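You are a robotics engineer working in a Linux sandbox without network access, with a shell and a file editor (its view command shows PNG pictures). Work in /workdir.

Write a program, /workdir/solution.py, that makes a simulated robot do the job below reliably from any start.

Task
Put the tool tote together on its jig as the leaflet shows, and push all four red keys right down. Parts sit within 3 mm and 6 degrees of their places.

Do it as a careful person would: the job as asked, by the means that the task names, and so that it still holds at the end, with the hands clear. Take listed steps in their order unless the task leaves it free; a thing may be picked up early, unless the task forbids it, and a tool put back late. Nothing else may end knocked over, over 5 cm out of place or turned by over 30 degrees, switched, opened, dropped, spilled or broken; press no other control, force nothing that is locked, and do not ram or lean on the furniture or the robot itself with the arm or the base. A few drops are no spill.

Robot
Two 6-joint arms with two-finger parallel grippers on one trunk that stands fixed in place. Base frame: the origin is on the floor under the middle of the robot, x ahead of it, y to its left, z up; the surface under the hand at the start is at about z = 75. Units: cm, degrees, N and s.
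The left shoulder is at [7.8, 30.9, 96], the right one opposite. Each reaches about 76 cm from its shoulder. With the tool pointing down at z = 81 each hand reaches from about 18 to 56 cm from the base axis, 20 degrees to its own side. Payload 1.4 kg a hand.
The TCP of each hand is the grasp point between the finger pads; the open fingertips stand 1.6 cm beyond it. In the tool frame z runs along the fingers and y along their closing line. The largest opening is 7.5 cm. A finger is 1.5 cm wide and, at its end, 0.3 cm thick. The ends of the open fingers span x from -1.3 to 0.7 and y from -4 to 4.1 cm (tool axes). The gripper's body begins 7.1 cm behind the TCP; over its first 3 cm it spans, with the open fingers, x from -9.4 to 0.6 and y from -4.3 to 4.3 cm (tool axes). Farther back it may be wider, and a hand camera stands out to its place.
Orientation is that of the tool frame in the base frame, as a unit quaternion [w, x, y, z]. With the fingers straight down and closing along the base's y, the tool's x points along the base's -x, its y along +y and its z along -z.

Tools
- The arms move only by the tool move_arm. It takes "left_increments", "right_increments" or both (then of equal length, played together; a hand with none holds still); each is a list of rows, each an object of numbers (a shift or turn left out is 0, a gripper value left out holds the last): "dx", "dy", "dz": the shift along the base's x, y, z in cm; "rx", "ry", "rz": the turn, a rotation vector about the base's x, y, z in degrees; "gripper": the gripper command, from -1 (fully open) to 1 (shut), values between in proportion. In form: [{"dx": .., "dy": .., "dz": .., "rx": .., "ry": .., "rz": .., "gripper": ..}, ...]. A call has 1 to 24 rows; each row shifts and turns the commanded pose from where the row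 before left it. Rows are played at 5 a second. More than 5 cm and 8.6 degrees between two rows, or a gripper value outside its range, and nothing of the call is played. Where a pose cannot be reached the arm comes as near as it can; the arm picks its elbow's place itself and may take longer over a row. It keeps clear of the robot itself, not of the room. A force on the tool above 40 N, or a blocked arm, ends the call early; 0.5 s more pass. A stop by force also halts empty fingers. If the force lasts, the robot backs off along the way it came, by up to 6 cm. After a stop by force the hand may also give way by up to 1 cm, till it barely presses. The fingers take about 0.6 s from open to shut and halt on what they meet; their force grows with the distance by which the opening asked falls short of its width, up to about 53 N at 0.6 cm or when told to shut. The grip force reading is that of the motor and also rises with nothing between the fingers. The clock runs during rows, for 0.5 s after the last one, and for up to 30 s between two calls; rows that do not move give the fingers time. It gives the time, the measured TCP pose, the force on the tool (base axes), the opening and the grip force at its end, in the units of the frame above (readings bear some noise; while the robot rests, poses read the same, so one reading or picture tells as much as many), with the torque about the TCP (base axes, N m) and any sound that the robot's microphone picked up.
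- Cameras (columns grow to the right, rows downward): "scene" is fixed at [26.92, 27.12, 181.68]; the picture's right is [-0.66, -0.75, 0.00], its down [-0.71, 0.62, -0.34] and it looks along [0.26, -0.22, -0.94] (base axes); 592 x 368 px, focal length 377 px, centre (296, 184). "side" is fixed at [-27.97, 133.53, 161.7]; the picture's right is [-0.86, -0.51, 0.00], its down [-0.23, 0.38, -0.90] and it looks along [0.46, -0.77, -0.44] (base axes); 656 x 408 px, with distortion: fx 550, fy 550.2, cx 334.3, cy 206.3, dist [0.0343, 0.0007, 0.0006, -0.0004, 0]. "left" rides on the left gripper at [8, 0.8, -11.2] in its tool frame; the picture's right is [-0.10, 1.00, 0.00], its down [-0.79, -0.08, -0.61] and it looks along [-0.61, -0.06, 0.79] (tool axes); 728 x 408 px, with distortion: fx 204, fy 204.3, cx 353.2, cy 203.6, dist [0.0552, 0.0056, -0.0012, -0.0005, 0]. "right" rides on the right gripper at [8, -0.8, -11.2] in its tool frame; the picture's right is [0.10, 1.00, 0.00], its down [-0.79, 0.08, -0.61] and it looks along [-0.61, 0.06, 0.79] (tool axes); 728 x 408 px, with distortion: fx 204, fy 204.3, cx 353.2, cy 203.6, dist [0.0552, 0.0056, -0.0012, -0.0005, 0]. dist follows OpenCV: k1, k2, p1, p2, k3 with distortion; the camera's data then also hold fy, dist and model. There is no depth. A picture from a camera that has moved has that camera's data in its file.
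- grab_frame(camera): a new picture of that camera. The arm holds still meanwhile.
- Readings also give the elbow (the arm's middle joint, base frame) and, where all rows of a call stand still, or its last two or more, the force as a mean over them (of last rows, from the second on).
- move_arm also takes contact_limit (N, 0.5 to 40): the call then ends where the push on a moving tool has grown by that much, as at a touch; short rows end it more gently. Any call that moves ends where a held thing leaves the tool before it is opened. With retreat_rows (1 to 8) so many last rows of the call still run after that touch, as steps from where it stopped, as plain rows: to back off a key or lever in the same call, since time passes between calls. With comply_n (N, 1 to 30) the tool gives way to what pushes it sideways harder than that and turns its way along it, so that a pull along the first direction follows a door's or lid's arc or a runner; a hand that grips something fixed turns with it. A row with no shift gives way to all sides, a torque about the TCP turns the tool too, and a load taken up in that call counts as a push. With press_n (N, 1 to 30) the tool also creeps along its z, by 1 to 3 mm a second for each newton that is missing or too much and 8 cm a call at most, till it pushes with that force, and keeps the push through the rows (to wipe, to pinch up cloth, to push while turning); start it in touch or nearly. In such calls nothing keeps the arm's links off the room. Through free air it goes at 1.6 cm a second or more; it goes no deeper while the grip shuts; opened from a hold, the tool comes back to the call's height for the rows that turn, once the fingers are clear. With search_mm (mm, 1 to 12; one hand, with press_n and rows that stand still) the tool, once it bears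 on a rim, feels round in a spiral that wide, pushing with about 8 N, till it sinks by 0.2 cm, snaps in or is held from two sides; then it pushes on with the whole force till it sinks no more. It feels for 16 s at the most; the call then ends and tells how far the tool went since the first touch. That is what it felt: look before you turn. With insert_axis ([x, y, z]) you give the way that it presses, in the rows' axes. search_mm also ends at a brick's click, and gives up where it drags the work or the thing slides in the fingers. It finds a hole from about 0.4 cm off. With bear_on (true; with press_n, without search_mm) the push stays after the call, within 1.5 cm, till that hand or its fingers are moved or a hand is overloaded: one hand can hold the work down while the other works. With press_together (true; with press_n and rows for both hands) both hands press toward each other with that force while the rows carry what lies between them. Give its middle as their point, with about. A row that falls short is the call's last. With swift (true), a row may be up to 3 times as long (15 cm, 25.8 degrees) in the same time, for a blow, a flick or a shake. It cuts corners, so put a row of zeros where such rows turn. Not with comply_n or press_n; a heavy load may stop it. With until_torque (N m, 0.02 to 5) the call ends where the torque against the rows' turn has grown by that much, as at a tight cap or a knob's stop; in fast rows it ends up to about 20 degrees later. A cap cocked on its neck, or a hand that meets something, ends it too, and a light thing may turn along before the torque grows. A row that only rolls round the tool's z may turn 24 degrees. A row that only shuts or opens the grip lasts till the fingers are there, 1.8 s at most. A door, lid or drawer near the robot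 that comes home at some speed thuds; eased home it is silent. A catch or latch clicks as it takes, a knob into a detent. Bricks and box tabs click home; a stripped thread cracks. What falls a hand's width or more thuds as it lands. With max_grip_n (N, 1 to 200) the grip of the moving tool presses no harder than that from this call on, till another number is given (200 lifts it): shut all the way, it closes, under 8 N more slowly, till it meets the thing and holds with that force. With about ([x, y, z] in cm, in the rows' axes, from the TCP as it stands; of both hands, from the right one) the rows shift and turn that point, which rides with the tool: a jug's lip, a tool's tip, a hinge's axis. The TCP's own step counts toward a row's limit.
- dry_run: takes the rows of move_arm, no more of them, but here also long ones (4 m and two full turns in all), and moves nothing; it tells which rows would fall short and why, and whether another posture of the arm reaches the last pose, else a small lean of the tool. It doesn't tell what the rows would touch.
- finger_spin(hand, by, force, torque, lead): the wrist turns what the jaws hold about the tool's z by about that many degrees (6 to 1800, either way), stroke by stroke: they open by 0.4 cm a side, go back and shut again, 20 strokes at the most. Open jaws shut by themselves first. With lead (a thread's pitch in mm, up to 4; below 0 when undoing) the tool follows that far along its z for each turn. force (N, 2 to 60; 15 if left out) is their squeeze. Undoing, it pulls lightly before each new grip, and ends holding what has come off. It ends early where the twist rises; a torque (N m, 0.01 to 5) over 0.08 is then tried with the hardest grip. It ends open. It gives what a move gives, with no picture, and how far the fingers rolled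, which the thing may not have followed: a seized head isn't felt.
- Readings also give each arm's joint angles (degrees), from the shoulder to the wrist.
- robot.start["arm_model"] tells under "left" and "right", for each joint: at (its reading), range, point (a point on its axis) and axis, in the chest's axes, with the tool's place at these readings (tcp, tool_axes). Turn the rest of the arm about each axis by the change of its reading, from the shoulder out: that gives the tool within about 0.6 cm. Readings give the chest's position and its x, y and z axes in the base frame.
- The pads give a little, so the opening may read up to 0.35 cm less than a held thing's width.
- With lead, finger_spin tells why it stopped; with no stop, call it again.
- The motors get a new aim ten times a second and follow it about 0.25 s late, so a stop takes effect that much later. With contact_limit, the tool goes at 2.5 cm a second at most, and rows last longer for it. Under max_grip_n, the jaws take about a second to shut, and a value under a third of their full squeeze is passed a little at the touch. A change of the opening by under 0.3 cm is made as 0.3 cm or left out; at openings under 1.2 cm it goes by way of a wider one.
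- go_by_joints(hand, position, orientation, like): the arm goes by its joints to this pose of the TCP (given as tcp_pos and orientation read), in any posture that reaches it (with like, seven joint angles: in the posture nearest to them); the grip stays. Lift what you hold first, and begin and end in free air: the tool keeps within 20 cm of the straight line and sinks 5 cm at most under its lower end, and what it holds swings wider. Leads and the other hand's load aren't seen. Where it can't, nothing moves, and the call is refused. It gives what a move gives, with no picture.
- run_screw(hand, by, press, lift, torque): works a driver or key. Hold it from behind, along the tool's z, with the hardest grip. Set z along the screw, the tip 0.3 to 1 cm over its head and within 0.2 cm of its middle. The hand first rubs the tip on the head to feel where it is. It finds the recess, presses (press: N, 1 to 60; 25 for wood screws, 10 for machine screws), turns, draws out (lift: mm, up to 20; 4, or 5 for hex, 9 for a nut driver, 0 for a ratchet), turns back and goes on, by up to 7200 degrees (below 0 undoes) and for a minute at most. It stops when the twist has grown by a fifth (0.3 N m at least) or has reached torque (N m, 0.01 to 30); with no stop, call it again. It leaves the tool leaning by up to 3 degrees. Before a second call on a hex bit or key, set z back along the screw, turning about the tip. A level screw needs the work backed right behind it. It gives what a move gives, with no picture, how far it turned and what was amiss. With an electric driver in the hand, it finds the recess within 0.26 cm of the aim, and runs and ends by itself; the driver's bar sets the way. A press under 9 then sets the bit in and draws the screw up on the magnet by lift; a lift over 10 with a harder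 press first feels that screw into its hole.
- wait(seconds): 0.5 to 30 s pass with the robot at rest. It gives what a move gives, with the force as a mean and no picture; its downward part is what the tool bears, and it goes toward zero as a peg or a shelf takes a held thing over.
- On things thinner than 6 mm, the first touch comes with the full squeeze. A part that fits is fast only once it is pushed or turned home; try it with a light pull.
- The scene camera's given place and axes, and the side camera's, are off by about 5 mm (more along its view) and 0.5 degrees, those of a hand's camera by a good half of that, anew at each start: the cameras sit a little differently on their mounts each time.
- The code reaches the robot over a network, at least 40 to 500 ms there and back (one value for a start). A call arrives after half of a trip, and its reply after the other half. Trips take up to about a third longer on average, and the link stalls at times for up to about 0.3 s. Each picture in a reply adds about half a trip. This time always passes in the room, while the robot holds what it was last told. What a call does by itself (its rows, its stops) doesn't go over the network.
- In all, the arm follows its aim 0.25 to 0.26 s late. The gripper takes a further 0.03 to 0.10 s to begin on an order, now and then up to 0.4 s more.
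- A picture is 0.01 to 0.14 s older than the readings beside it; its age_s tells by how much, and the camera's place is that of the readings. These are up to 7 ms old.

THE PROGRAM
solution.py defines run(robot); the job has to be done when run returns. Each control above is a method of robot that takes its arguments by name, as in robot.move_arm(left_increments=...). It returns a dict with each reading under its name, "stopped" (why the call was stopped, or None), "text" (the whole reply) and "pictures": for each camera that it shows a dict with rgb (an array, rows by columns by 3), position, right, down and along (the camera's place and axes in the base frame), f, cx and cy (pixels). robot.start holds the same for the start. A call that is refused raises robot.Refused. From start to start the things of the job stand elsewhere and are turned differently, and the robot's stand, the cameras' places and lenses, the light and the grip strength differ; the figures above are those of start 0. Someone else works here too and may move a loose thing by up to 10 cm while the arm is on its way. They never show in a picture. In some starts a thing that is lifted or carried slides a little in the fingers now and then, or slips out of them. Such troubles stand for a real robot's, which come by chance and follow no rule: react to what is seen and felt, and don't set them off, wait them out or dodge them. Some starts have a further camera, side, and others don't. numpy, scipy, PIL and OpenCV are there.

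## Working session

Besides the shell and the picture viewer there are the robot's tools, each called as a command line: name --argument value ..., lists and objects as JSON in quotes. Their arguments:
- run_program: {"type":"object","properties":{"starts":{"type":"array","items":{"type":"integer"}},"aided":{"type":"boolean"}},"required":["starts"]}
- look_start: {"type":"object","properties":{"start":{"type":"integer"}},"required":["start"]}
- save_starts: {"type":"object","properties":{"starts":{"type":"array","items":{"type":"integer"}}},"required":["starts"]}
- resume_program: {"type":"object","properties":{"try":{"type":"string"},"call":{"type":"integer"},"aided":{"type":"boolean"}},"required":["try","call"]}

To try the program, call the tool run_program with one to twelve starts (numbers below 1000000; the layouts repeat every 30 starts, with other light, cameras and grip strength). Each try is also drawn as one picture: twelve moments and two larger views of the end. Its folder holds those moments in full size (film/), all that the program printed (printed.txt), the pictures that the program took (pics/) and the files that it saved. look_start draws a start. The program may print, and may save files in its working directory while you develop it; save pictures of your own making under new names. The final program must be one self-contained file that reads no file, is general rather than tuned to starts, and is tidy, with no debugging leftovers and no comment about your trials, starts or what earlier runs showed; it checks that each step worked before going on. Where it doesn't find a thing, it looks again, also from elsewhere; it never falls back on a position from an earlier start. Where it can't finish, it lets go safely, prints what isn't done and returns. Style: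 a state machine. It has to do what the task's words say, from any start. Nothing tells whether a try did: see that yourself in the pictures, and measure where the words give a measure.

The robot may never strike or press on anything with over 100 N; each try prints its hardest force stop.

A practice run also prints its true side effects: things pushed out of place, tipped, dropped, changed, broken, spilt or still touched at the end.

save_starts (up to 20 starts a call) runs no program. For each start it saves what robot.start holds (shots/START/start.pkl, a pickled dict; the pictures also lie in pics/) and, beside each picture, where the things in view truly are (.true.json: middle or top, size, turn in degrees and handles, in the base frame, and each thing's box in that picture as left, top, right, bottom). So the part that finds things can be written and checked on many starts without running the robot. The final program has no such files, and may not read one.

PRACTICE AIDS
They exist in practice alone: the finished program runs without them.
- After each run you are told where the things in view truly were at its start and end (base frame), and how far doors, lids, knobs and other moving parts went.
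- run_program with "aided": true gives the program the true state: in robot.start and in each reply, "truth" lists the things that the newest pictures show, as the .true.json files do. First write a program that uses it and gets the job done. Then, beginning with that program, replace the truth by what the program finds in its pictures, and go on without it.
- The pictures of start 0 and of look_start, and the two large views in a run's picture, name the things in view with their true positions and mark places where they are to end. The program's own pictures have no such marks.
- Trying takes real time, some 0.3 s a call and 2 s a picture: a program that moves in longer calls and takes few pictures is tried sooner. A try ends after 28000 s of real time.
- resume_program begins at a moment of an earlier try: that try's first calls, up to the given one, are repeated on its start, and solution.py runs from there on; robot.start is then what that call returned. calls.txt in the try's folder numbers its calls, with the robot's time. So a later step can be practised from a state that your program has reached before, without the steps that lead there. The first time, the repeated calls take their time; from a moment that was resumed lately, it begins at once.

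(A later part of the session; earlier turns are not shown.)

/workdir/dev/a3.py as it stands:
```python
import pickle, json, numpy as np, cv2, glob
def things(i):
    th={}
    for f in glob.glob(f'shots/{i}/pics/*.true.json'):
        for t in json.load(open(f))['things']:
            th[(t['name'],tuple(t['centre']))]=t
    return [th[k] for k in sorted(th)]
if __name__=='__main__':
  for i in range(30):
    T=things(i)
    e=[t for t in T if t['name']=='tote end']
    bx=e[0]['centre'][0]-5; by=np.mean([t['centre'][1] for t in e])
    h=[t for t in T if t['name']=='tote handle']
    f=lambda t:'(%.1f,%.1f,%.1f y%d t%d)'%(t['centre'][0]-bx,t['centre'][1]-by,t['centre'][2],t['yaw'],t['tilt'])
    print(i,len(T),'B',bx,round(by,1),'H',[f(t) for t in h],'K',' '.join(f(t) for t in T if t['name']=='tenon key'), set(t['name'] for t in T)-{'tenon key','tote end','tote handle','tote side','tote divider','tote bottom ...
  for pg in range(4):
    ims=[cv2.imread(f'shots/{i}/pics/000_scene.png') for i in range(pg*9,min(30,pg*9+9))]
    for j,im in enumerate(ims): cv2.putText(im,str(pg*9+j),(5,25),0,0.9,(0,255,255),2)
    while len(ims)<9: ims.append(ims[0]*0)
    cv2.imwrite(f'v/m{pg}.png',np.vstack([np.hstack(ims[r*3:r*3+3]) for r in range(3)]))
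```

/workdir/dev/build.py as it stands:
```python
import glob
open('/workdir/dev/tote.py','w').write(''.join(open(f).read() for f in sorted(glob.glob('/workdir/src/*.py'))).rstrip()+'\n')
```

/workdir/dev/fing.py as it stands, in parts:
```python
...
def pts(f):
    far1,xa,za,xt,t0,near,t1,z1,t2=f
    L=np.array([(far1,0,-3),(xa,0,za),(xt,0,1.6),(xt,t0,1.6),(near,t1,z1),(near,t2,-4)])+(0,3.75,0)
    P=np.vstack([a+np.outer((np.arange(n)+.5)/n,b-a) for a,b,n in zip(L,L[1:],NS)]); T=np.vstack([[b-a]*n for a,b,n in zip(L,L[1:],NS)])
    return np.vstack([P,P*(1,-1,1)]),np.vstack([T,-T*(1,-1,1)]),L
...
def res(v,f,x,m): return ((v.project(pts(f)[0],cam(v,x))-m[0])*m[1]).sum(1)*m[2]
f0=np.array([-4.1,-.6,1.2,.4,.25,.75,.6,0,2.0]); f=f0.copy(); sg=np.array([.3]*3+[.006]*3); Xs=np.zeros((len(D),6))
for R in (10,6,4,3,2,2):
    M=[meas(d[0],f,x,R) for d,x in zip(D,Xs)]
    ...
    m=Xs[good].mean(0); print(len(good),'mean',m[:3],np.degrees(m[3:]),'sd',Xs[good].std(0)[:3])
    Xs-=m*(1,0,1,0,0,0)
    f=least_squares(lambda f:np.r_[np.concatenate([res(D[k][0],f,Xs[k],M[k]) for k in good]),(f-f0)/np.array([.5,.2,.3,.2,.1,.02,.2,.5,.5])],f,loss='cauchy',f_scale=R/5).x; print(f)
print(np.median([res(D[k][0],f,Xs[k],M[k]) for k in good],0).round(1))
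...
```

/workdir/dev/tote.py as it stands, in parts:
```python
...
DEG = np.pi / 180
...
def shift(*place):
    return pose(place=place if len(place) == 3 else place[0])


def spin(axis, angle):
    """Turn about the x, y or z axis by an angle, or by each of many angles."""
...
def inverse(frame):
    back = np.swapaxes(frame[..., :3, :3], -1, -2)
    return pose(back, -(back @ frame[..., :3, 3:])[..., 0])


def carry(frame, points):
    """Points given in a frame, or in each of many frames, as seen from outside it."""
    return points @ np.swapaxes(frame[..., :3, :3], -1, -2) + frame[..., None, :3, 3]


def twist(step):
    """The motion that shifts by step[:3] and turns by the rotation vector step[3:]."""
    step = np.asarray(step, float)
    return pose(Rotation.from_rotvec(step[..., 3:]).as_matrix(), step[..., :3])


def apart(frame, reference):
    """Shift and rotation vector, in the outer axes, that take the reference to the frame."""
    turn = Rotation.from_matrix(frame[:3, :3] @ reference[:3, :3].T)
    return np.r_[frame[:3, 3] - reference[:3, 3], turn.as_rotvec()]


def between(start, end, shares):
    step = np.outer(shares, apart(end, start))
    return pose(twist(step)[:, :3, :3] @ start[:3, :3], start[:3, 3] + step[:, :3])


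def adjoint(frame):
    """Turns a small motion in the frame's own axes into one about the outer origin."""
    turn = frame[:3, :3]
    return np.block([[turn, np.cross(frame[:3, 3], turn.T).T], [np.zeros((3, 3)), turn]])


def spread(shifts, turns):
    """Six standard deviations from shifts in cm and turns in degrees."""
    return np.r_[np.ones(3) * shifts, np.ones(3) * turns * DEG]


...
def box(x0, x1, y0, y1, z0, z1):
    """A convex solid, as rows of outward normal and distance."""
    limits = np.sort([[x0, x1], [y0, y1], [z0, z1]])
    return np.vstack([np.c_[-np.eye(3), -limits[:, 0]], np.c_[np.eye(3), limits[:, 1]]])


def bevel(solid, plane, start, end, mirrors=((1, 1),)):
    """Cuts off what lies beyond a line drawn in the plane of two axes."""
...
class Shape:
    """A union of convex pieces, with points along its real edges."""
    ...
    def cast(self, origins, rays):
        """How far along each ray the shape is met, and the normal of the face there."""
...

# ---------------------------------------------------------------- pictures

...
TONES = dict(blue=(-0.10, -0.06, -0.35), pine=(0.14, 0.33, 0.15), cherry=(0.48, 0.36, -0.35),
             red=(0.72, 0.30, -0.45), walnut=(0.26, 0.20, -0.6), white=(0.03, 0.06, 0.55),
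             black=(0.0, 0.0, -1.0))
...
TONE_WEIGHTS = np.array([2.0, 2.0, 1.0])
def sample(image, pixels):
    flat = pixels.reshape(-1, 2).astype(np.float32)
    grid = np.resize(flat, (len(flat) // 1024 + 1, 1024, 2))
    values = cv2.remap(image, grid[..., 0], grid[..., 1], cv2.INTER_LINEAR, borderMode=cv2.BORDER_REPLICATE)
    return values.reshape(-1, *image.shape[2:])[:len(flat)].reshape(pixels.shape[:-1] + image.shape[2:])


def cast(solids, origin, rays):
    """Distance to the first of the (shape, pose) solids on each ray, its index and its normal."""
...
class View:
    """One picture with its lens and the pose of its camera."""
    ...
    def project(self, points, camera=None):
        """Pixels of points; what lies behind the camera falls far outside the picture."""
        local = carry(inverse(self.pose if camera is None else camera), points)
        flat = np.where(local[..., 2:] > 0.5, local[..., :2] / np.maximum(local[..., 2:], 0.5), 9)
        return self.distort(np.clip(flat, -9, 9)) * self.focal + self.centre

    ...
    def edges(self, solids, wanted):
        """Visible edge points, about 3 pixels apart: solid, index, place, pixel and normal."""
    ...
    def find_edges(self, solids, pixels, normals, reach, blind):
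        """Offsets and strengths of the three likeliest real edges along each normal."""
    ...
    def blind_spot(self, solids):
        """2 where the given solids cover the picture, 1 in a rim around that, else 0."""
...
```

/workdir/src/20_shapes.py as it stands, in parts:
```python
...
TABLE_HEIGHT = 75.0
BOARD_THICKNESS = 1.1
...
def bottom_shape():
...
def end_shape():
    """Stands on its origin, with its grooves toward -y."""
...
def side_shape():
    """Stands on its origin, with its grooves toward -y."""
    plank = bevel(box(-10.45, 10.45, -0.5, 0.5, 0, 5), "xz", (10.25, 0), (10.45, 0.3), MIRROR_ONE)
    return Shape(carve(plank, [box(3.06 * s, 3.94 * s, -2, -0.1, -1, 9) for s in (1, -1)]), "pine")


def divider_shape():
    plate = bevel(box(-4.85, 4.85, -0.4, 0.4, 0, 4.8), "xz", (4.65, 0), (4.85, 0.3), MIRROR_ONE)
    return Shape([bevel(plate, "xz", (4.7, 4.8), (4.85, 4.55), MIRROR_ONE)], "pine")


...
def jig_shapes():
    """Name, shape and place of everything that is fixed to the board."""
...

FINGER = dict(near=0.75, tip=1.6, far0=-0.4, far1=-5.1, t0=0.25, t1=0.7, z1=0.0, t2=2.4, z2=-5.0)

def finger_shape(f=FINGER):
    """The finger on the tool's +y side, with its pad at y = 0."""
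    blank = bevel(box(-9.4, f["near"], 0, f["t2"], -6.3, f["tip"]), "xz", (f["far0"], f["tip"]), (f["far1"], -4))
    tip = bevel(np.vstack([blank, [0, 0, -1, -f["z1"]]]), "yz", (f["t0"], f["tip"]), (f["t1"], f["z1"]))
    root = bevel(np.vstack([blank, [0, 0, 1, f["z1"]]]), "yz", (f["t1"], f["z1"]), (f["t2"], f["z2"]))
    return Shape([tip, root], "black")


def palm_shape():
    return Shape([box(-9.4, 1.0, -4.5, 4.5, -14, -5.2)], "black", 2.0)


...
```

View /workdir/v/a.png

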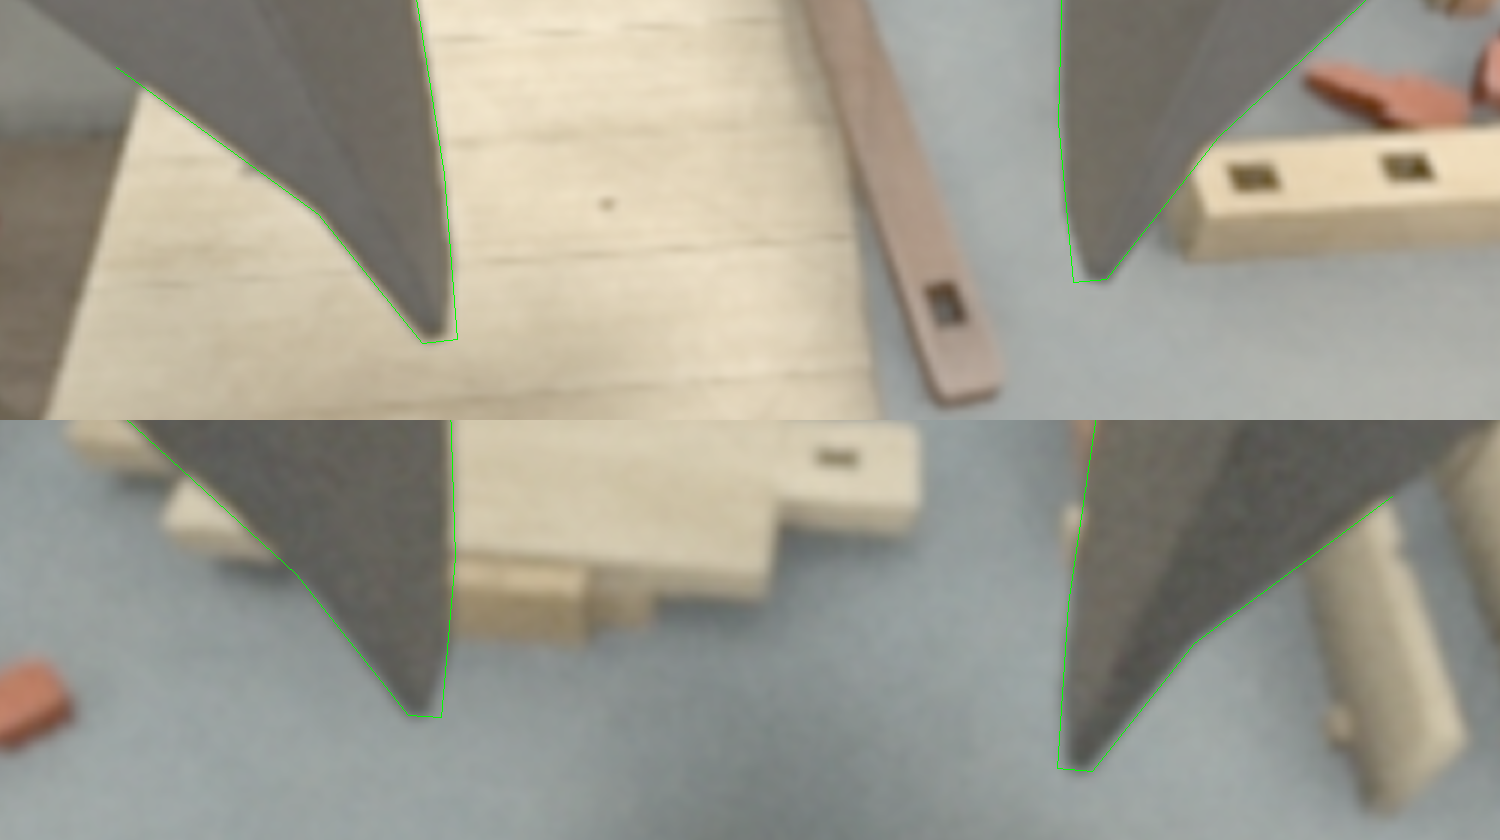

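```bash
cd /workdir; python - <<'EOF'
s=open('dev/fing.py').read()
s=s.replace("far1,xa,za,xt,t0,near,t1,z1,t2=f","far1,xa,za,xt,t0,near,t1,z1,t2,zt,y0=f").replace("(xt,0,1.6),(xt,t0,1.6)","(xt,y0,zt),(xt,t0,zt)")
s=s.replace("f0=np.array([-4.1,-.6,1.2,.4,.25,.75,.6,0,2.0])","f0=np.array([-4.1,-1.3,.8,-.2,.28,.7,.5,-1.0,1.6,1.55,.05])").replace("[.5,.2,.3,.2,.1,.02,.2,.5,.5]","[.5,.2,.3,.2,.1,.02,.2,.5,.5,.05,.05]").replace("Xs-=m*(1,0,1,0,0,0)","Xs-=m*(1,0,1,1,0,0)").replace("(10,6,4,3,2,2)","(10,8,6,4,3,3,2,2,2)")
open('dev/fing.py','w').write(s)
EOF
OMP_NUM_THREADS=1 python dev/fing.py
```

```text
57 mean [0.01 0.1  0.13] [-0.98 -0.32  0.08] sd [0.32 0.22 0.32]
[-3.72 -1.4   0.66  0.28  0.36  0.75  0.42 -0.76  1.71  1.84  0.01]
59 mean [0.13 0.06 0.18] [-1.07 -0.19  0.01] sd [0.27 0.17 0.27]
[-3.73 -1.24  0.87  0.38  0.39  0.71  0.62 -1.1   1.77  1.81  0.03]
59 mean [-0.02  0.06  0.03] [ 0.04 -0.17  0.01] sd [0.26 0.18 0.27]
[-3.72 -1.08  1.01  0.56  0.29  0.75  0.65 -1.38  1.75  1.53 -0.03]
59 mean [-0.    0.05  0.01] [ 0.01 -0.15  0.01] sd [0.27 0.18 0.28]
[-3.72 -0.99  1.12  0.61  0.27  0.77  0.64 -1.43  1.73  1.45 -0.04]
59 mean [0.   0.05 0.01] [-0.03 -0.13  0.02] sd [0.27 0.17 0.28]
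[-3.73 -0.92  1.2   0.62  0.26  0.78  0.63 -1.44  1.72  1.42 -0.05]
59 mean [0.   0.05 0.  ] [ 0.   -0.13  0.02] sd [0.27 0.17 0.28]
[-3.73 -0.86  1.27  0.63  0.25  0.79  0.63 -1.46  1.7   1.41 -0.04]
59 mean [0.   0.04 0.  ] [-0.02 -0.11  0.01] sd [0.27 0.17 0.28]
[-3.74 -0.83  1.31  0.63  0.25  0.8   0.62 -1.46  1.69  1.4  -0.04]
59 mean [-0.    0.04  0.  ] [ 0.   -0.11  0.01] sd [0.27 0.17 0.28]
[-3.74 -0.8   1.34  0.64  0.24  0.8   0.62 -1.48  1.68  1.39 -0.04]
59 mean [0.   0.04 0.  ] [-0.   -0.11  0.01] sd [0.27 0.17 0.28]
[-3.74 -0.79  1.35  0.65  0.24  0.81  0.62 -1.48  1.68  1.38 -0.04]
[ 0.3  0.2  0.1  0.  -0.  -0.  -0.  -0.  -0.2 -0.3 -0.1  0.   0.2  0.3  0.2 -0.2 -0.   0.1  0.   0.   0.   0.   0.   0.   0.  -0.  -0.   0.   0.   0.  -0.   0.   0.  -0.   0.   0.   0.   0.   0.   0.   0.   0.  -0.
  0.  -0.   0.3  0.1  0.   0.  -0.1 -0.  -0.  -0.2 -0.2 -0.3 -0.  -0.   0.2  0.5  0.2 -0.2 -0.   0.2  0.  -0.  -0.  -0.  -0.  -0.  -0.  -0.   0.  -0.   0.   0.  -0.   0.   0.   0.   0.   0.   0.  -0.  -0.   0.  -0.
  0.   0.   0.   0. ]
left [0.01 0.02 0.  ]
right [-0.01  0.06 -0.  ]
```

```bash
cd /workdir/src; python - <<'EOF'
s=open('20_shapes.py').read()
a=s.index('FINGER = dict'); b=s.index('def palm_shape')
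s=s[:a]+'''def finger_shape():
    """The finger on the tool's +y side, with its pad at y = 0."""
    blank = bevel(box(-9.4, 0.75, 0, 2.2, -6.3, 1.38), "xz", (-0.8, 1.38), (-3.74, -3))
    tip = bevel(np.vstack([blank, (0, 0, -1, 1.48)]), "yz", (0.24, 1.38), (0.62, -1.48))
    root = bevel(np.vstack([blank, (0, 0, 1, -1.48)]), "yz", (0.62, -1.48), (1.68, -4))
    return Shape([tip, root], "black")


'''+s[b:]
s=s.replace('''return Shape([box(-9.4, 1.0, -4.5, 4.5, -14, -5.2)], "black", 2.0)''','''return Shape([box(-9.4, 1.0, -4.6, 4.6, -14, -5.0), box(-9.4, 1.0, -6.6, 6.6, -6.6, -4.6)], "black", 2.0)''')
open('20_shapes.py','w').write(s)
EOF
cat > 40_arm.py <<'EOF'

# ---------------------------------------------------------------- one arm

OPEN = 7.5
JOINT_AXES = "zyyyxz"
FRICTION_LAG = np.array([0.12, 0.22, 0.22, 0.2, 0.2, 0.2]) * DEG
LIMIT_MARGIN = np.array([3, 3, 10, 3, 3, 3]) * DEG


class Setback(Exception):
    """A step did not go as planned."""


def eased(count):
    shares = np.arange(1, count + 1) / count
    return shares * shares * (3 - 2 * shares)


def rows_for(frames, pace):
    """Rows needed for a path, at about so many cm (and twice as many degrees) a row."""
    steps = np.array([apart(b, a) for a, b in zip(frames, frames[1:])])
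    effort = np.maximum(np.linalg.norm(steps[:, :3], axis=1), np.linalg.norm(steps[:, 3:], axis=1) / DEG / 2)
    return int(effort.max() * len(steps) / pace) + 1


class Arm:
    """Kinematics, the errors of the readings as far as they are known, and motion."""

    # Base, fingers and camera mount; then per joint its offset, sag, play and passing error.
    DOUBT = np.r_[spread((1.5, 1.5, 0.8), 1.2), spread(0.3, 1.5), spread(0.3, 0.35),
                  np.repeat((1.0, 0.6, 0.08, 0.1), 6) * DEG]

    def __init__(self, robot, name, base, first):
        self.robot, self.name, self.base = robot, name, base
        self.block = np.arange(first, first + len(self.DOUBT))
        self.sign = 1 if name == "left" else -1
        self.held = None
        self.fingers, self.errors = np.eye(4), np.zeros((4, 6))
        self.side, self.bias = np.zeros(6), np.zeros(6)
        self.travelled = 0.0
        self.measure_links(robot.start)
        self.take(robot.start)
        self.aim = self.angles.copy()
        self.mount = inverse(self.reading) @ View(robot.start["pictures"][name]).pose

    def read_pose(self, reply):
        turn = Rotation.from_quat(reply[self.name + "_orientation"], scalar_first=True)
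        return pose(turn.as_matrix(), reply[self.name + "_tcp_pos"])

    def measure_links(self, start):
        model, used = start["arm_model"][self.name], [0, 1, 3, 4, 5, 6]
        points = np.array(model["point"])[used] + start["chest position"]
        axes, tool = np.array(model["axis"])[used], self.read_pose(start)
        along = np.linalg.lstsq(np.c_[axes[4], -axes[5]], points[5] - points[4], rcond=None)[0]
        wrist = points[5] + along[1] * axes[5]
        self.wrist = carry(inverse(tool), wrist[None])[0]
        lengths = np.linalg.norm(np.diff([*points[1:4], wrist], axis=0), axis=1)
        self.links = np.array([points[0], (np.hypot(*(points[1] - points[0])[:2]), 0, (points[1] - points[0])[2]),
                               *np.outer(lengths, Z), (0, 0, 0)])
        angles = self.solve(tool)
        senses = np.sign((self.joint_lines(angles)[1] * axes).sum(1))
        room = (np.array(model["range"])[used] - np.array(model["at"])[used, None]) * DEG
        self.lowest, self.highest = np.sort(angles[:, None] + senses[:, None] * room).T

    def chain(self, angles):
        frames = [np.eye(4)]
        for k, (link, axis) in enumerate(zip(self.links, JOINT_AXES)):
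            frames.append(frames[-1] @ shift(link) @ spin(axis, angles[..., k]))
        return np.stack(frames[1:], -3)

    def flange(self, angles):
        return self.chain(angles)[..., 5, :, :] @ shift(-self.wrist)

    def joint_lines(self, angles):
        frames = self.chain(angles)
        axes = [frames[..., k, :3, "xyz".index(axis)] for k, axis in enumerate(JOINT_AXES)]
        return frames[..., :3, 3], np.stack(axes, -2)

    def solve(self, tool):
        """Joint angles for tool poses in the base frame; out of reach the elbow is straight."""
        turn = tool[..., :3, :3]
        wrist = tool[..., :3, 3] + turn @ self.wrist - self.links[0]
        upper, fore, hand = self.links[2:5, 2]
        swing = np.arctan2(wrist[..., 1], wrist[..., 0])
        turn = spin("z", -swing)[..., :3, :3] @ turn
        pitch = np.pi - np.arctan2(turn[..., 0, 2], -turn[..., 2, 2])
        rest = spin("y", -pitch)[..., :3, :3] @ turn
        out = np.hypot(wrist[..., 0], wrist[..., 1]) - hand * np.sin(pitch) - self.links[1, 0]
        up = wrist[..., 2] - hand * np.cos(pitch) - self.links[1, 2]
        bend = np.arccos(np.clip((out ** 2 + up ** 2 - upper ** 2 - fore ** 2) / (2 * upper * fore), -1, 1))
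        lift = np.arctan2(out, up) - np.arctan2(fore * np.sin(bend), upper + fore * np.cos(bend))
        return np.stack([swing, lift, bend, pitch - lift - bend, np.arctan2(-rest[..., 1, 2], rest[..., 2, 2]),
                         np.arctan2(-rest[..., 0, 1], rest[..., 0, 0])], -1)

    def error_terms(self, angles, side):
        """What each kind of joint error is multiplied by in this posture."""
        points, axes = self.joint_lines(angles)
        masses = np.concatenate([points[..., 2:5, :], carry(self.flange(angles), np.array([[-3, 0, -9]]))], -2)
        weights = np.array([1.0, 0.9, 0.5, 0.8]) * (np.arange(6)[:, None] < np.array([2, 3, 4, 6]))
        levers = (weights[..., None] * (masses[..., None, :, :] - points[..., None, :])).sum(-2)
        load = (np.cross(Z, levers) * axes).sum(-1) / (1, 50, 50, 10, 10, 10)
        return np.stack(np.broadcast_arrays(1.0, load, -side, 1.0), -2)

    def error(self, angles, side):
        return (self.error_terms(angles, side) * self.errors).sum(-2)

    def place(self, angles):
        """Where the fingers truly are at these readings."""
        return self.base @ self.flange(angles + self.error(angles, self.side)) @ self.fingers

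    def angles_for(self, tool):
        true = self.solve(inverse(self.base) @ tool @ inverse(self.fingers))
        return true - self.error(true - self.error(true, self.side), self.side)

    def room(self, angles):
        """How far the tightest joint stays inside its limits, in degrees."""
        return (np.minimum(angles - self.lowest, self.highest - angles) - LIMIT_MARGIN).min(-1) / DEG

    def refresh(self):
        self.pose = self.place(self.angles)

    @property
    def camera(self):
        return self.pose @ self.mount

    def link(self, size, camera=False):
        """How the fingers, or the camera, move with each of the unknowns."""
        points, axes = self.joint_lines(self.angles + self.error(self.angles, self.side))
        joints = adjoint(self.base) @ np.c_[np.cross(points, axes), axes].T
        out = np.zeros((6, size))
        out[:, self.block] = np.hstack([np.eye(6), adjoint(self.pose), adjoint(self.camera) * camera,
                                        *(joints * term for term in self.error_terms(self.angles, self.side))])
        return out

    def correct(self, step):
        step = step[self.block].reshape(-1, 6)
        self.base = twist(step[0]) @ self.base
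        self.fingers, self.mount = self.fingers @ twist(step[1]), self.mount @ twist(step[2])
        self.errors = self.errors + step[3:]
        self.refresh()

    def take(self, reply):
        self.reading = self.read_pose(reply)
        self.angles = self.solve(self.reading)
        self.opening = reply[self.name + "_width"]
        self.force = np.array(reply[self.name + "_force"])
        self.refresh()

    def play(self, rows):
        """Returns whether all the rows were played."""
        for first in range(0, len(rows), 24):
            reply = self.robot.move_arm(**{self.name + "_increments": rows[first:first + 24]})
            self.take(reply)
            if reply["stopped"] or "out of reach" in reply["text"]:
                return False
        return True

    def follow(self, path, touching=False, opening=None):
        """Runs through joint angles, one a row, making up for the friction and play of the joints."""
        sides, side = [], self.side
        for step in np.diff([self.angles, *path], axis=0):
            side = np.clip(side + step / (0.12 * DEG), -1, 1)
            sides.append(side)
        aims = path + self.bias + FRICTION_LAG * sides + self.errors[2] * (sides - self.side)
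        frames = self.flange(np.vstack([self.aim, aims]))
        rows = []
        for start, end in zip(frames, frames[1:]):
            step = apart(end, start) / spread(1, 1)
            count = int(max(np.linalg.norm(step[:3]) / 4.8, np.linalg.norm(step[3:]) / 8.4)) + 1
            rows += [dict(zip(("dx", "dy", "dz", "rx", "ry", "rz"), (step / count).tolist())) for _ in range(count)]
        if opening is not None:
            rows[0]["gripper"] = 1 - 2 * opening / OPEN
        self.travelled += np.abs(aims[-1] - self.aim).max()
        self.aim, self.side = aims[-1], side
        if not self.play(rows):
            self.aim = self.angles + self.bias
            raise Setback(f"the {self.name} arm was stopped")
        if not touching:
            lag = self.aim - self.angles - FRICTION_LAG * self.side
            self.bias = self.bias + 0.6 * (lag - self.bias)

    def slide(self, goal, pace=1.2, touching=False):
        """Moves the fingers along a straight line."""
        count = rows_for([self.pose, goal], pace)
        path = self.angles_for(between(self.pose, goal, eased(count)))
        if self.room(path[-1]) < -3:
            raise Setback(f"the {self.name} arm cannot reach that far")
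        self.follow(path, touching)

    def miss(self, goal, spot=(0, 0, 0)):
        """How far a spot in the tool's frame is from where the goal would put it, and the turn left."""
        return apart(goal @ shift(spot), self.pose @ shift(spot))

    def settle(self, goal, shifts, turns=0.6, spot=(0, 0, 0), tries=5):
        """Corrects the pose until it is within the tolerances; returns whether it is."""
        for _ in range(tries):
            if (np.abs(self.miss(goal, spot)) < spread(shifts, turns)).all():
                return True
            self.slide(goal)
        return (np.abs(self.miss(goal, spot)) < spread(shifts, turns)).all()

    def grip(self, opening):
        self.play([{"gripper": 1 - 2 * opening / OPEN}])

EOF
cat > 50_world.py <<'EOF'

# ---------------------------------------------------------------- what is known about the scene

def climb(score, start, doubt, rounds=5, count=240):
    """The best-scoring pose near the start, by drawing ever narrower samples."""
    random, middle = np.random.default_rng(0), np.zeros(6)
    for _ in range(rounds):
        trials = random.multivariate_normal(middle, doubt, count)
        best = trials[np.argsort(-score(start @ twist(trials)))[:count // 12]]
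        middle, doubt = best.mean(0), 0.8 * np.cov(best.T) + 0.1 * doubt
    return start @ twist(middle)


def tone_agreement(view, points, tones, cameras):
    """Correlation of the points' own tones with the picture, for each pose of the camera."""
    seen = sample(view.tone, view.project(points, cameras)) * TONE_WEIGHTS
    seen, tones = seen - seen.mean(-2, keepdims=True), (tones - tones.mean(0)) * TONE_WEIGHTS
    return (seen * tones).sum((-1, -2)) / (np.linalg.norm(seen, axis=(-1, -2)) * np.linalg.norm(tones) + 1e-9)


class Body:
    """A thing with a pose: fixed, lying loose, or riding in the hand that holds it."""

    def __init__(self, name, shape, place, known=True):
        self.name, self.shape, self.local, self.known = name, shape, place, known
        self.holder = self.block = None

    @property
    def pose(self):
        return self.holder.pose @ self.local if self.holder else self.local

    @property
    def solid(self):
        return self.shape, self.pose


class World:
    """The bodies and the arms, with one covariance over all that is unknown about them."""

    def __init__(self, fixed, parts):
        self.fixed, self.parts, self.arms = fixed, parts, []
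        self.finger, self.palm = finger_shape(), palm_shape()
        self.table = Shape([box(-23, 19, -50, 50, -3, -BOARD_THICKNESS)], "pine", 50)
        for k, part in enumerate(parts):
            part.block = np.arange(6 * k, 6 * k + 6)
        self.cov = np.diag(np.r_[np.tile(spread(0.01, 0.05), len(parts)), Arm.DOUBT, Arm.DOUBT] ** 2)

    @property
    def bodies(self):
        return self.fixed + [part for part in self.parts if part.known]

    def find_jig(self, view):
        """The pose of the robot's base frame from a fixed camera, and how well the jig matches there."""
        solids = [body.solid for body in self.bodies] + [(self.table, np.eye(4))]
        above = np.array(list(itertools.product(np.arange(-22.3, 19, 1.5), np.arange(-49.3, 50, 1.5), [30])))
        reach, which, _ = cast(solids, above, np.tile(-Z, (len(above), 1)))
        points, tones = above - np.outer(reach, Z), np.array([TONES[shape.material] for shape, _ in solids])[which]

        def score(jigs):
            return np.concatenate([tone_agreement(view, points, tones, inverse(batch) @ view.pose)
                                   for batch in np.array_split(jigs, len(jigs) // 200 + 1)])

        guesses = np.array([shift(x, y, TABLE_HEIGHT + BOARD_THICKNESS) @ spin("z", angle * DEG) for x, y, angle
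                            in itertools.product(range(34, 70, 3), range(-27, 28, 3), range(-24, 25, 8))])
        jig = climb(score, guesses[score(guesses).argmax()], np.diag(spread((2, 2, 0), (0, 0, 4)) ** 2))
        return inverse(jig), score(jig[None])[0]

    def link(self, body):
        out = body.holder.link(len(self.cov)) if body.holder else np.zeros((6, len(self.cov)))
        if body.block is not None:
            out[:, body.block] = adjoint(body.pose)
        return out

    def loosen(self, parts, sigmas, frame=None):
        """Allows for an unseen motion of the parts, all as one, in the axes of a frame."""
        frame = shift(parts[0].pose[:3, 3]) if frame is None else frame
        effect = np.zeros((len(self.cov), 6))
        for part in parts:
            effect[part.block] = adjoint(inverse(part.pose) @ frame) * sigmas
        self.cov = self.cov + effect @ effect.T

    def assume(self, part, place, sigmas, frame=None, holder=None):
        """Forgets what was known of a part and starts from a new guess."""
        part.holder, part.known = holder, True
        part.local = inverse(holder.pose) @ place if holder else place
        self.cov = self.cov.copy()
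        self.cov[part.block], self.cov[:, part.block] = 0, 0
        self.loosen([part], sigmas, frame)

    def doubt(self, part):
        """Standard deviations of a part's pose, in its own axes."""
        link = adjoint(inverse(part.pose)) @ self.link(part)
        return np.sqrt(np.diag(link @ self.cov @ link.T))

    def age(self, arm):
        """An arm's passing errors change as it moves."""
        keep = np.exp(-arm.travelled / (15 * DEG)) * 0.9 if arm.travelled else 1
        block, arm.travelled = arm.block[-6:], 0.0
        scale = np.ones(len(self.cov))
        scale[block] = keep
        self.cov = self.cov * scale * scale[:, None]
        self.cov[block, block] += (1 - keep ** 2) * (0.15 * DEG) ** 2
        arm.errors = arm.errors * np.array([1, 1, 1, keep])[:, None]
        arm.refresh()

    def save(self):
        return self.cov, [dict(vars(thing)) for thing in self.parts + self.arms]

    def restore(self, saved):
        self.cov = saved[0]
        for thing, state in zip(self.parts + self.arms, saved[1]):
            vars(thing).update(state)

    def correct(self, step):
        for arm in self.arms:
            arm.correct(step)
        for part in self.parts:
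            part.local = part.local @ twist(step[part.block])

    def hand_solids(self, arm):
        half = shift(0, arm.opening / 2, 0)
        return [(self.finger, arm.pose @ half), (self.finger, arm.pose @ np.diag([1, -1, 1, 1]) @ half),
                (self.palm, arm.pose)]

    def solids(self, arm):
        return [body.solid for body in self.bodies] + self.hand_solids(arm)

    def absorb(self, arm, view, fingers=False):
        """Moves the estimate until the model's edges lie on the picture's.

        Returns the share of all plain edges that agree, and that share for each body.
        """
        bodies, size = self.bodies, len(self.cov)
        camera = arm.link(size, camera=True)
        links = np.array([self.link(body) for body in bodies] + [arm.link(size)] * 2) - camera
        doubts = links @ self.cov @ links.transpose(0, 2, 1)
        moved, view.pose = np.zeros(size), arm.camera
        blind = view.blind_spot(self.hand_solids(arm)[2 * fingers:])
        for scale in (8, 4, 2, 1.2, 0.7):
            solids = self.solids(arm)
            which, index, points, pixels, normals = view.edges(solids, range(len(bodies) + 2 * fingers))
            local = np.array([solids[i][0].points[k] for i, k in zip(which, index)])
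            gradient = view.gradient(points, normals)
            slopes = np.c_[gradient, np.cross(points, gradient)]
            doubt = np.sqrt(np.einsum("ni,nij,nj->n", slopes, doubts[which], slopes))
            if scale > 1.2 and (doubt > scale / 2).sum() < 10:
                continue
            width = np.clip(1.5 * doubt, min(scale, 1), scale)
            offsets, strengths, plain = view.find_edges(solids, pixels, normals, int(3 * scale + 1), blind)
            trust = np.minimum(strengths / 0.35, 1) * np.sqrt(strengths / (strengths[:, :1] + 1e-6))
            for _ in range(4):
                frames = np.array([frame for _, frame in self.solids(arm)])[which]
                now = view.project(carry(frames, local[:, None])[:, 0])
                gaps = offsets - ((now - pixels) * normals).sum(1)[:, None]
                weights = trust / (1 + (gaps / width[:, None]) ** 2) ** 2
                pick = np.arange(len(gaps)), weights.argmax(1)
                gap, weight = gaps[pick], weights[pick] / (1.5 * width) ** 2
                information, pull = np.zeros((size, size)), np.zeros(size)
                for i in np.unique(which):
                    own = which == i
                    weighted = slopes[own].T * weight[own]
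                    information += links[i].T @ (weighted @ slopes[own]) @ links[i]
                    pull += links[i].T @ (weighted @ gap[own])
                system = np.eye(size) + self.cov @ information
                step = np.linalg.solve(system, self.cov @ pull - moved)
                self.correct(step)
                moved, view.pose = moved + step, arm.camera
        self.cov = np.linalg.solve(system, self.cov)
        self.cov = (self.cov + self.cov.T) / 2
        agrees = (np.abs(gap) < 1) & (strengths[pick] > 0.1)
        shares = {body: (agrees[own].mean() if own.sum() > 8 else None)
                  for body, own in ((body, plain & (which == i)) for i, body in enumerate(bodies))}
        return agrees[plain].mean(), shares

    def align(self, arm, view):
        """Brings a camera that is far off near enough for its edges to be matched."""
        view.pose = arm.camera
        solids = self.solids(arm) + [(self.table, np.eye(4))]
        rays = view.rays(view.grid(9).reshape(-1, 2))
        reach, which, _ = cast(solids, view.pose[:3, 3], rays)
        tones = np.array([TONES[shape.material] for shape, _ in solids])[which]
        use = (which >= 0) & (tones[:, 2] > TONES["black"][2])
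        points = view.pose[:3, 3] + rays[use] * reach[use, None]
        link = adjoint(inverse(view.pose)) @ arm.link(len(self.cov), camera=True)
        doubt = link @ self.cov @ link.T
        found = climb(lambda cameras: tone_agreement(view, points, tones[use], cameras), view.pose,
                      doubt + np.diag(spread(0.3, 1) ** 2), rounds=7)
        step = apart(inverse(view.pose) @ found, np.eye(4))
        self.correct(self.cov @ link.T @ np.linalg.solve(doubt, step))

    def look(self, arm, fingers=False):
        """Takes a picture with the arm's camera and learns from it."""
        self.age(arm)
        view = View(arm.robot.grab_frame(camera=arm.name)["pictures"][arm.name])
        before = self.save()
        if fingers:
            self.align(arm, view)
        view.fit, view.shares = self.absorb(arm, view, fingers)
        if view.fit < 0.3 and not fingers:
            self.restore(before)
            self.cov = self.cov + np.diag(np.isin(np.arange(len(self.cov)), arm.block[-6:]) * DEG ** 2)
            self.align(arm, view)
            view.fit, view.shares = self.absorb(arm, view)
        if view.fit < 0.3:
            self.restore(before)
            view.pose = arm.camera
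        self.colour(arm, view)
        return view

    def colour(self, arm, view):
        """Gives the view a map of what the model shows, and of the material that each pixel looks like."""
        solids, grid = self.solids(arm), view.grid(4)
        reach, which, _ = cast(solids, view.pose[:3, 3], view.rays(grid.reshape(-1, 2)))
        names = np.array([shape.material for shape, _ in solids] + ["none"])[which]
        tones, own = view.tone[::4, ::4].reshape(-1, 3), np.array(list(TONES.values()))
        known = [name for name in ("blue", "pine", "cherry") if (names == name).sum() > 60] or ["black"]
        seen = np.array([np.median(tones[names == name], axis=0) for name in known])
        cast_off = (seen - [TONES[name] for name in known]).mean(0)
        gaps = (view.tone[..., None, :] - cast_off - own) * (1, 1, 0.2)
        view.material = np.array(list(TONES))[np.linalg.norm(gaps, axis=-1).argmin(-1)]
        view.seen = dict(zip(known, seen))

EOF
cd ..; python dev/build.py; cat > dev/b1.py <<'EOF'
import sys,pickle,time; sys.path.insert(0,'dev')
from tote import *
from a3 import things
np.set_printoptions(precision=2,suppress=True,linewidth=220)
def kit():
    fixed=[Body(n,s,shift(*p,0)) for n,s,p in jig_shapes()]
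    e,s,d=end_shape(),side_shape(),divider_shape(); H=spin('z',np.pi)
    parts=[Body('bottom',bottom_shape(),np.eye(4)),Body('end',e,shift(5,22.2,0)),Body('end',e,shift(5,-22.2,0)@H),Body('side',s,shift(0,-30,0)),Body('side',s,shift(0,-36,0)@H),Body('divider',d,shift(5,29,0)),Body('divider',d,shift(5,34.5,0))]
    return fixed,parts
if __name__=='__main__':
  w=World(*kit())
  class R: pass
  for i in range(30):
    st=pickle.load(open(f'shots/{i}/start.pkl','rb')); T=things(i); e=[t for t in T if t['name']=='tote end']; B=np.array([e[0]['centre'][0]-5,np.mean([t['centre'][1] for t in e]),76.1])
    t=time.time(); base,sc=w.find_jig(View(st['pictures']['scene'])); d=apart(inverse(base),shift(B))/spread(1,1)
    print(i,d[[0,1,5]],round(sc,2),round(time.time()-t,1),end=' | ' if i%3<2 else '\n')
  r=R(); r.start=st; a=Arm(r,'left',base,0); print(a.links,a.wrist,a.lowest/DEG,a.highest/DEG,a.angles/DEG,st['left_joint angles'],np.abs(a.flange(a.angles)-a.reading).max())
  q=np.array([.3,.4,1.2,.5,-.6,1.1]); print(a.solve(a.flange(q)),a.error_terms(q,a.side)[1])
EOF
OMP_NUM_THREADS=1 python dev/b1.py
```

```text
0 [ 0.21 -0.37 -0.09] 0.48 0.5 | 1 [-0.64  0.44  0.34] 0.64 0.5 | 2 [0.64 0.52 0.  ] 0.61 0.5
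3 [ 0.59 -0.39  0.18] 0.68 0.5 | 4 [ 0.32 -0.03  0.76] 0.55 0.4 | 5 [-0.9   0.18 -0.03] 0.67 0.4
6 [-0.24  0.73  0.14] 0.59 0.4 | 7 [ 0.16 -0.1   0.16] 0.6 0.4 | 8 [ 0.79 -0.46  0.17] 0.59 0.4
9 [-0.28  0.46  0.11] 0.64 0.4 | 10 [0.1  2.14 0.43] 0.65 0.4 | 11 [0.09 0.17 0.07] 0.56 0.4
12 [-0.55  0.55  0.45] 0.62 0.4 | 13 [1.05 0.14 0.23] 0.58 0.4 | 14 [ 0.5  -0.   -0.45] 0.62 0.4
15 [ 1.34 -0.24  1.02] 0.58 0.5 | 16 [-0.18  1.72  0.38] 0.56 0.4 | 17 [-0.09  0.79 -0.  ] 0.63 0.5
18 [0.7  0.14 0.6 ] 0.65 0.4 | 19 [0.47 0.84 0.51] 0.67 0.4 | 20 [0.51 1.5  1.4 ] 0.54 0.5
21 [0.94 0.98 0.84] 0.55 0.5 | 22 [-0.13 -1.    0.24] 0.6 0.4 | 23 [ 0.77 -1.65  0.41] 0.51 0.4
24 [-0.69 -0.42  0.16] 0.64 0.4 | 25 [-0.91 -0.19  0.4 ] 0.56 0.5 | 26 [-0.19  0.78  0.38] 0.6 0.4
27 [ 1.16 -0.32  0.37] 0.65 0.4 | 28 [0.21 0.04 0.14] 0.66 0.4 | 29 [-0.88  0.42  0.04] 0.62 0.4
[[ 6.01 30.   91.93]
 [ 2.    0.    4.09]
 [ 0.    0.   26.4 ]
 [ 0.    0.   25.22]
 [ 0.    0.    7.4 ]
 [ 0.    0.    0.  ]] [ -4.42  -0.   -16.66] [-173.    -87.98  -11.78  -74.21  -87.98 -118.04] [148.   118.02 161.22 101.79  88.02 117.96] [30.69  4.56 81.41 93.58 -0.53 30.58] [-30.7, 4.5, 0.0, 95.2, 79.8, 90.5, -30.6] 3.552713678800501e-15
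[ 0.3  0.4  1.2  0.5 -0.6  1.1] [ 0.    2.01  1.35  1.19  0.22 -0.1 ]
```

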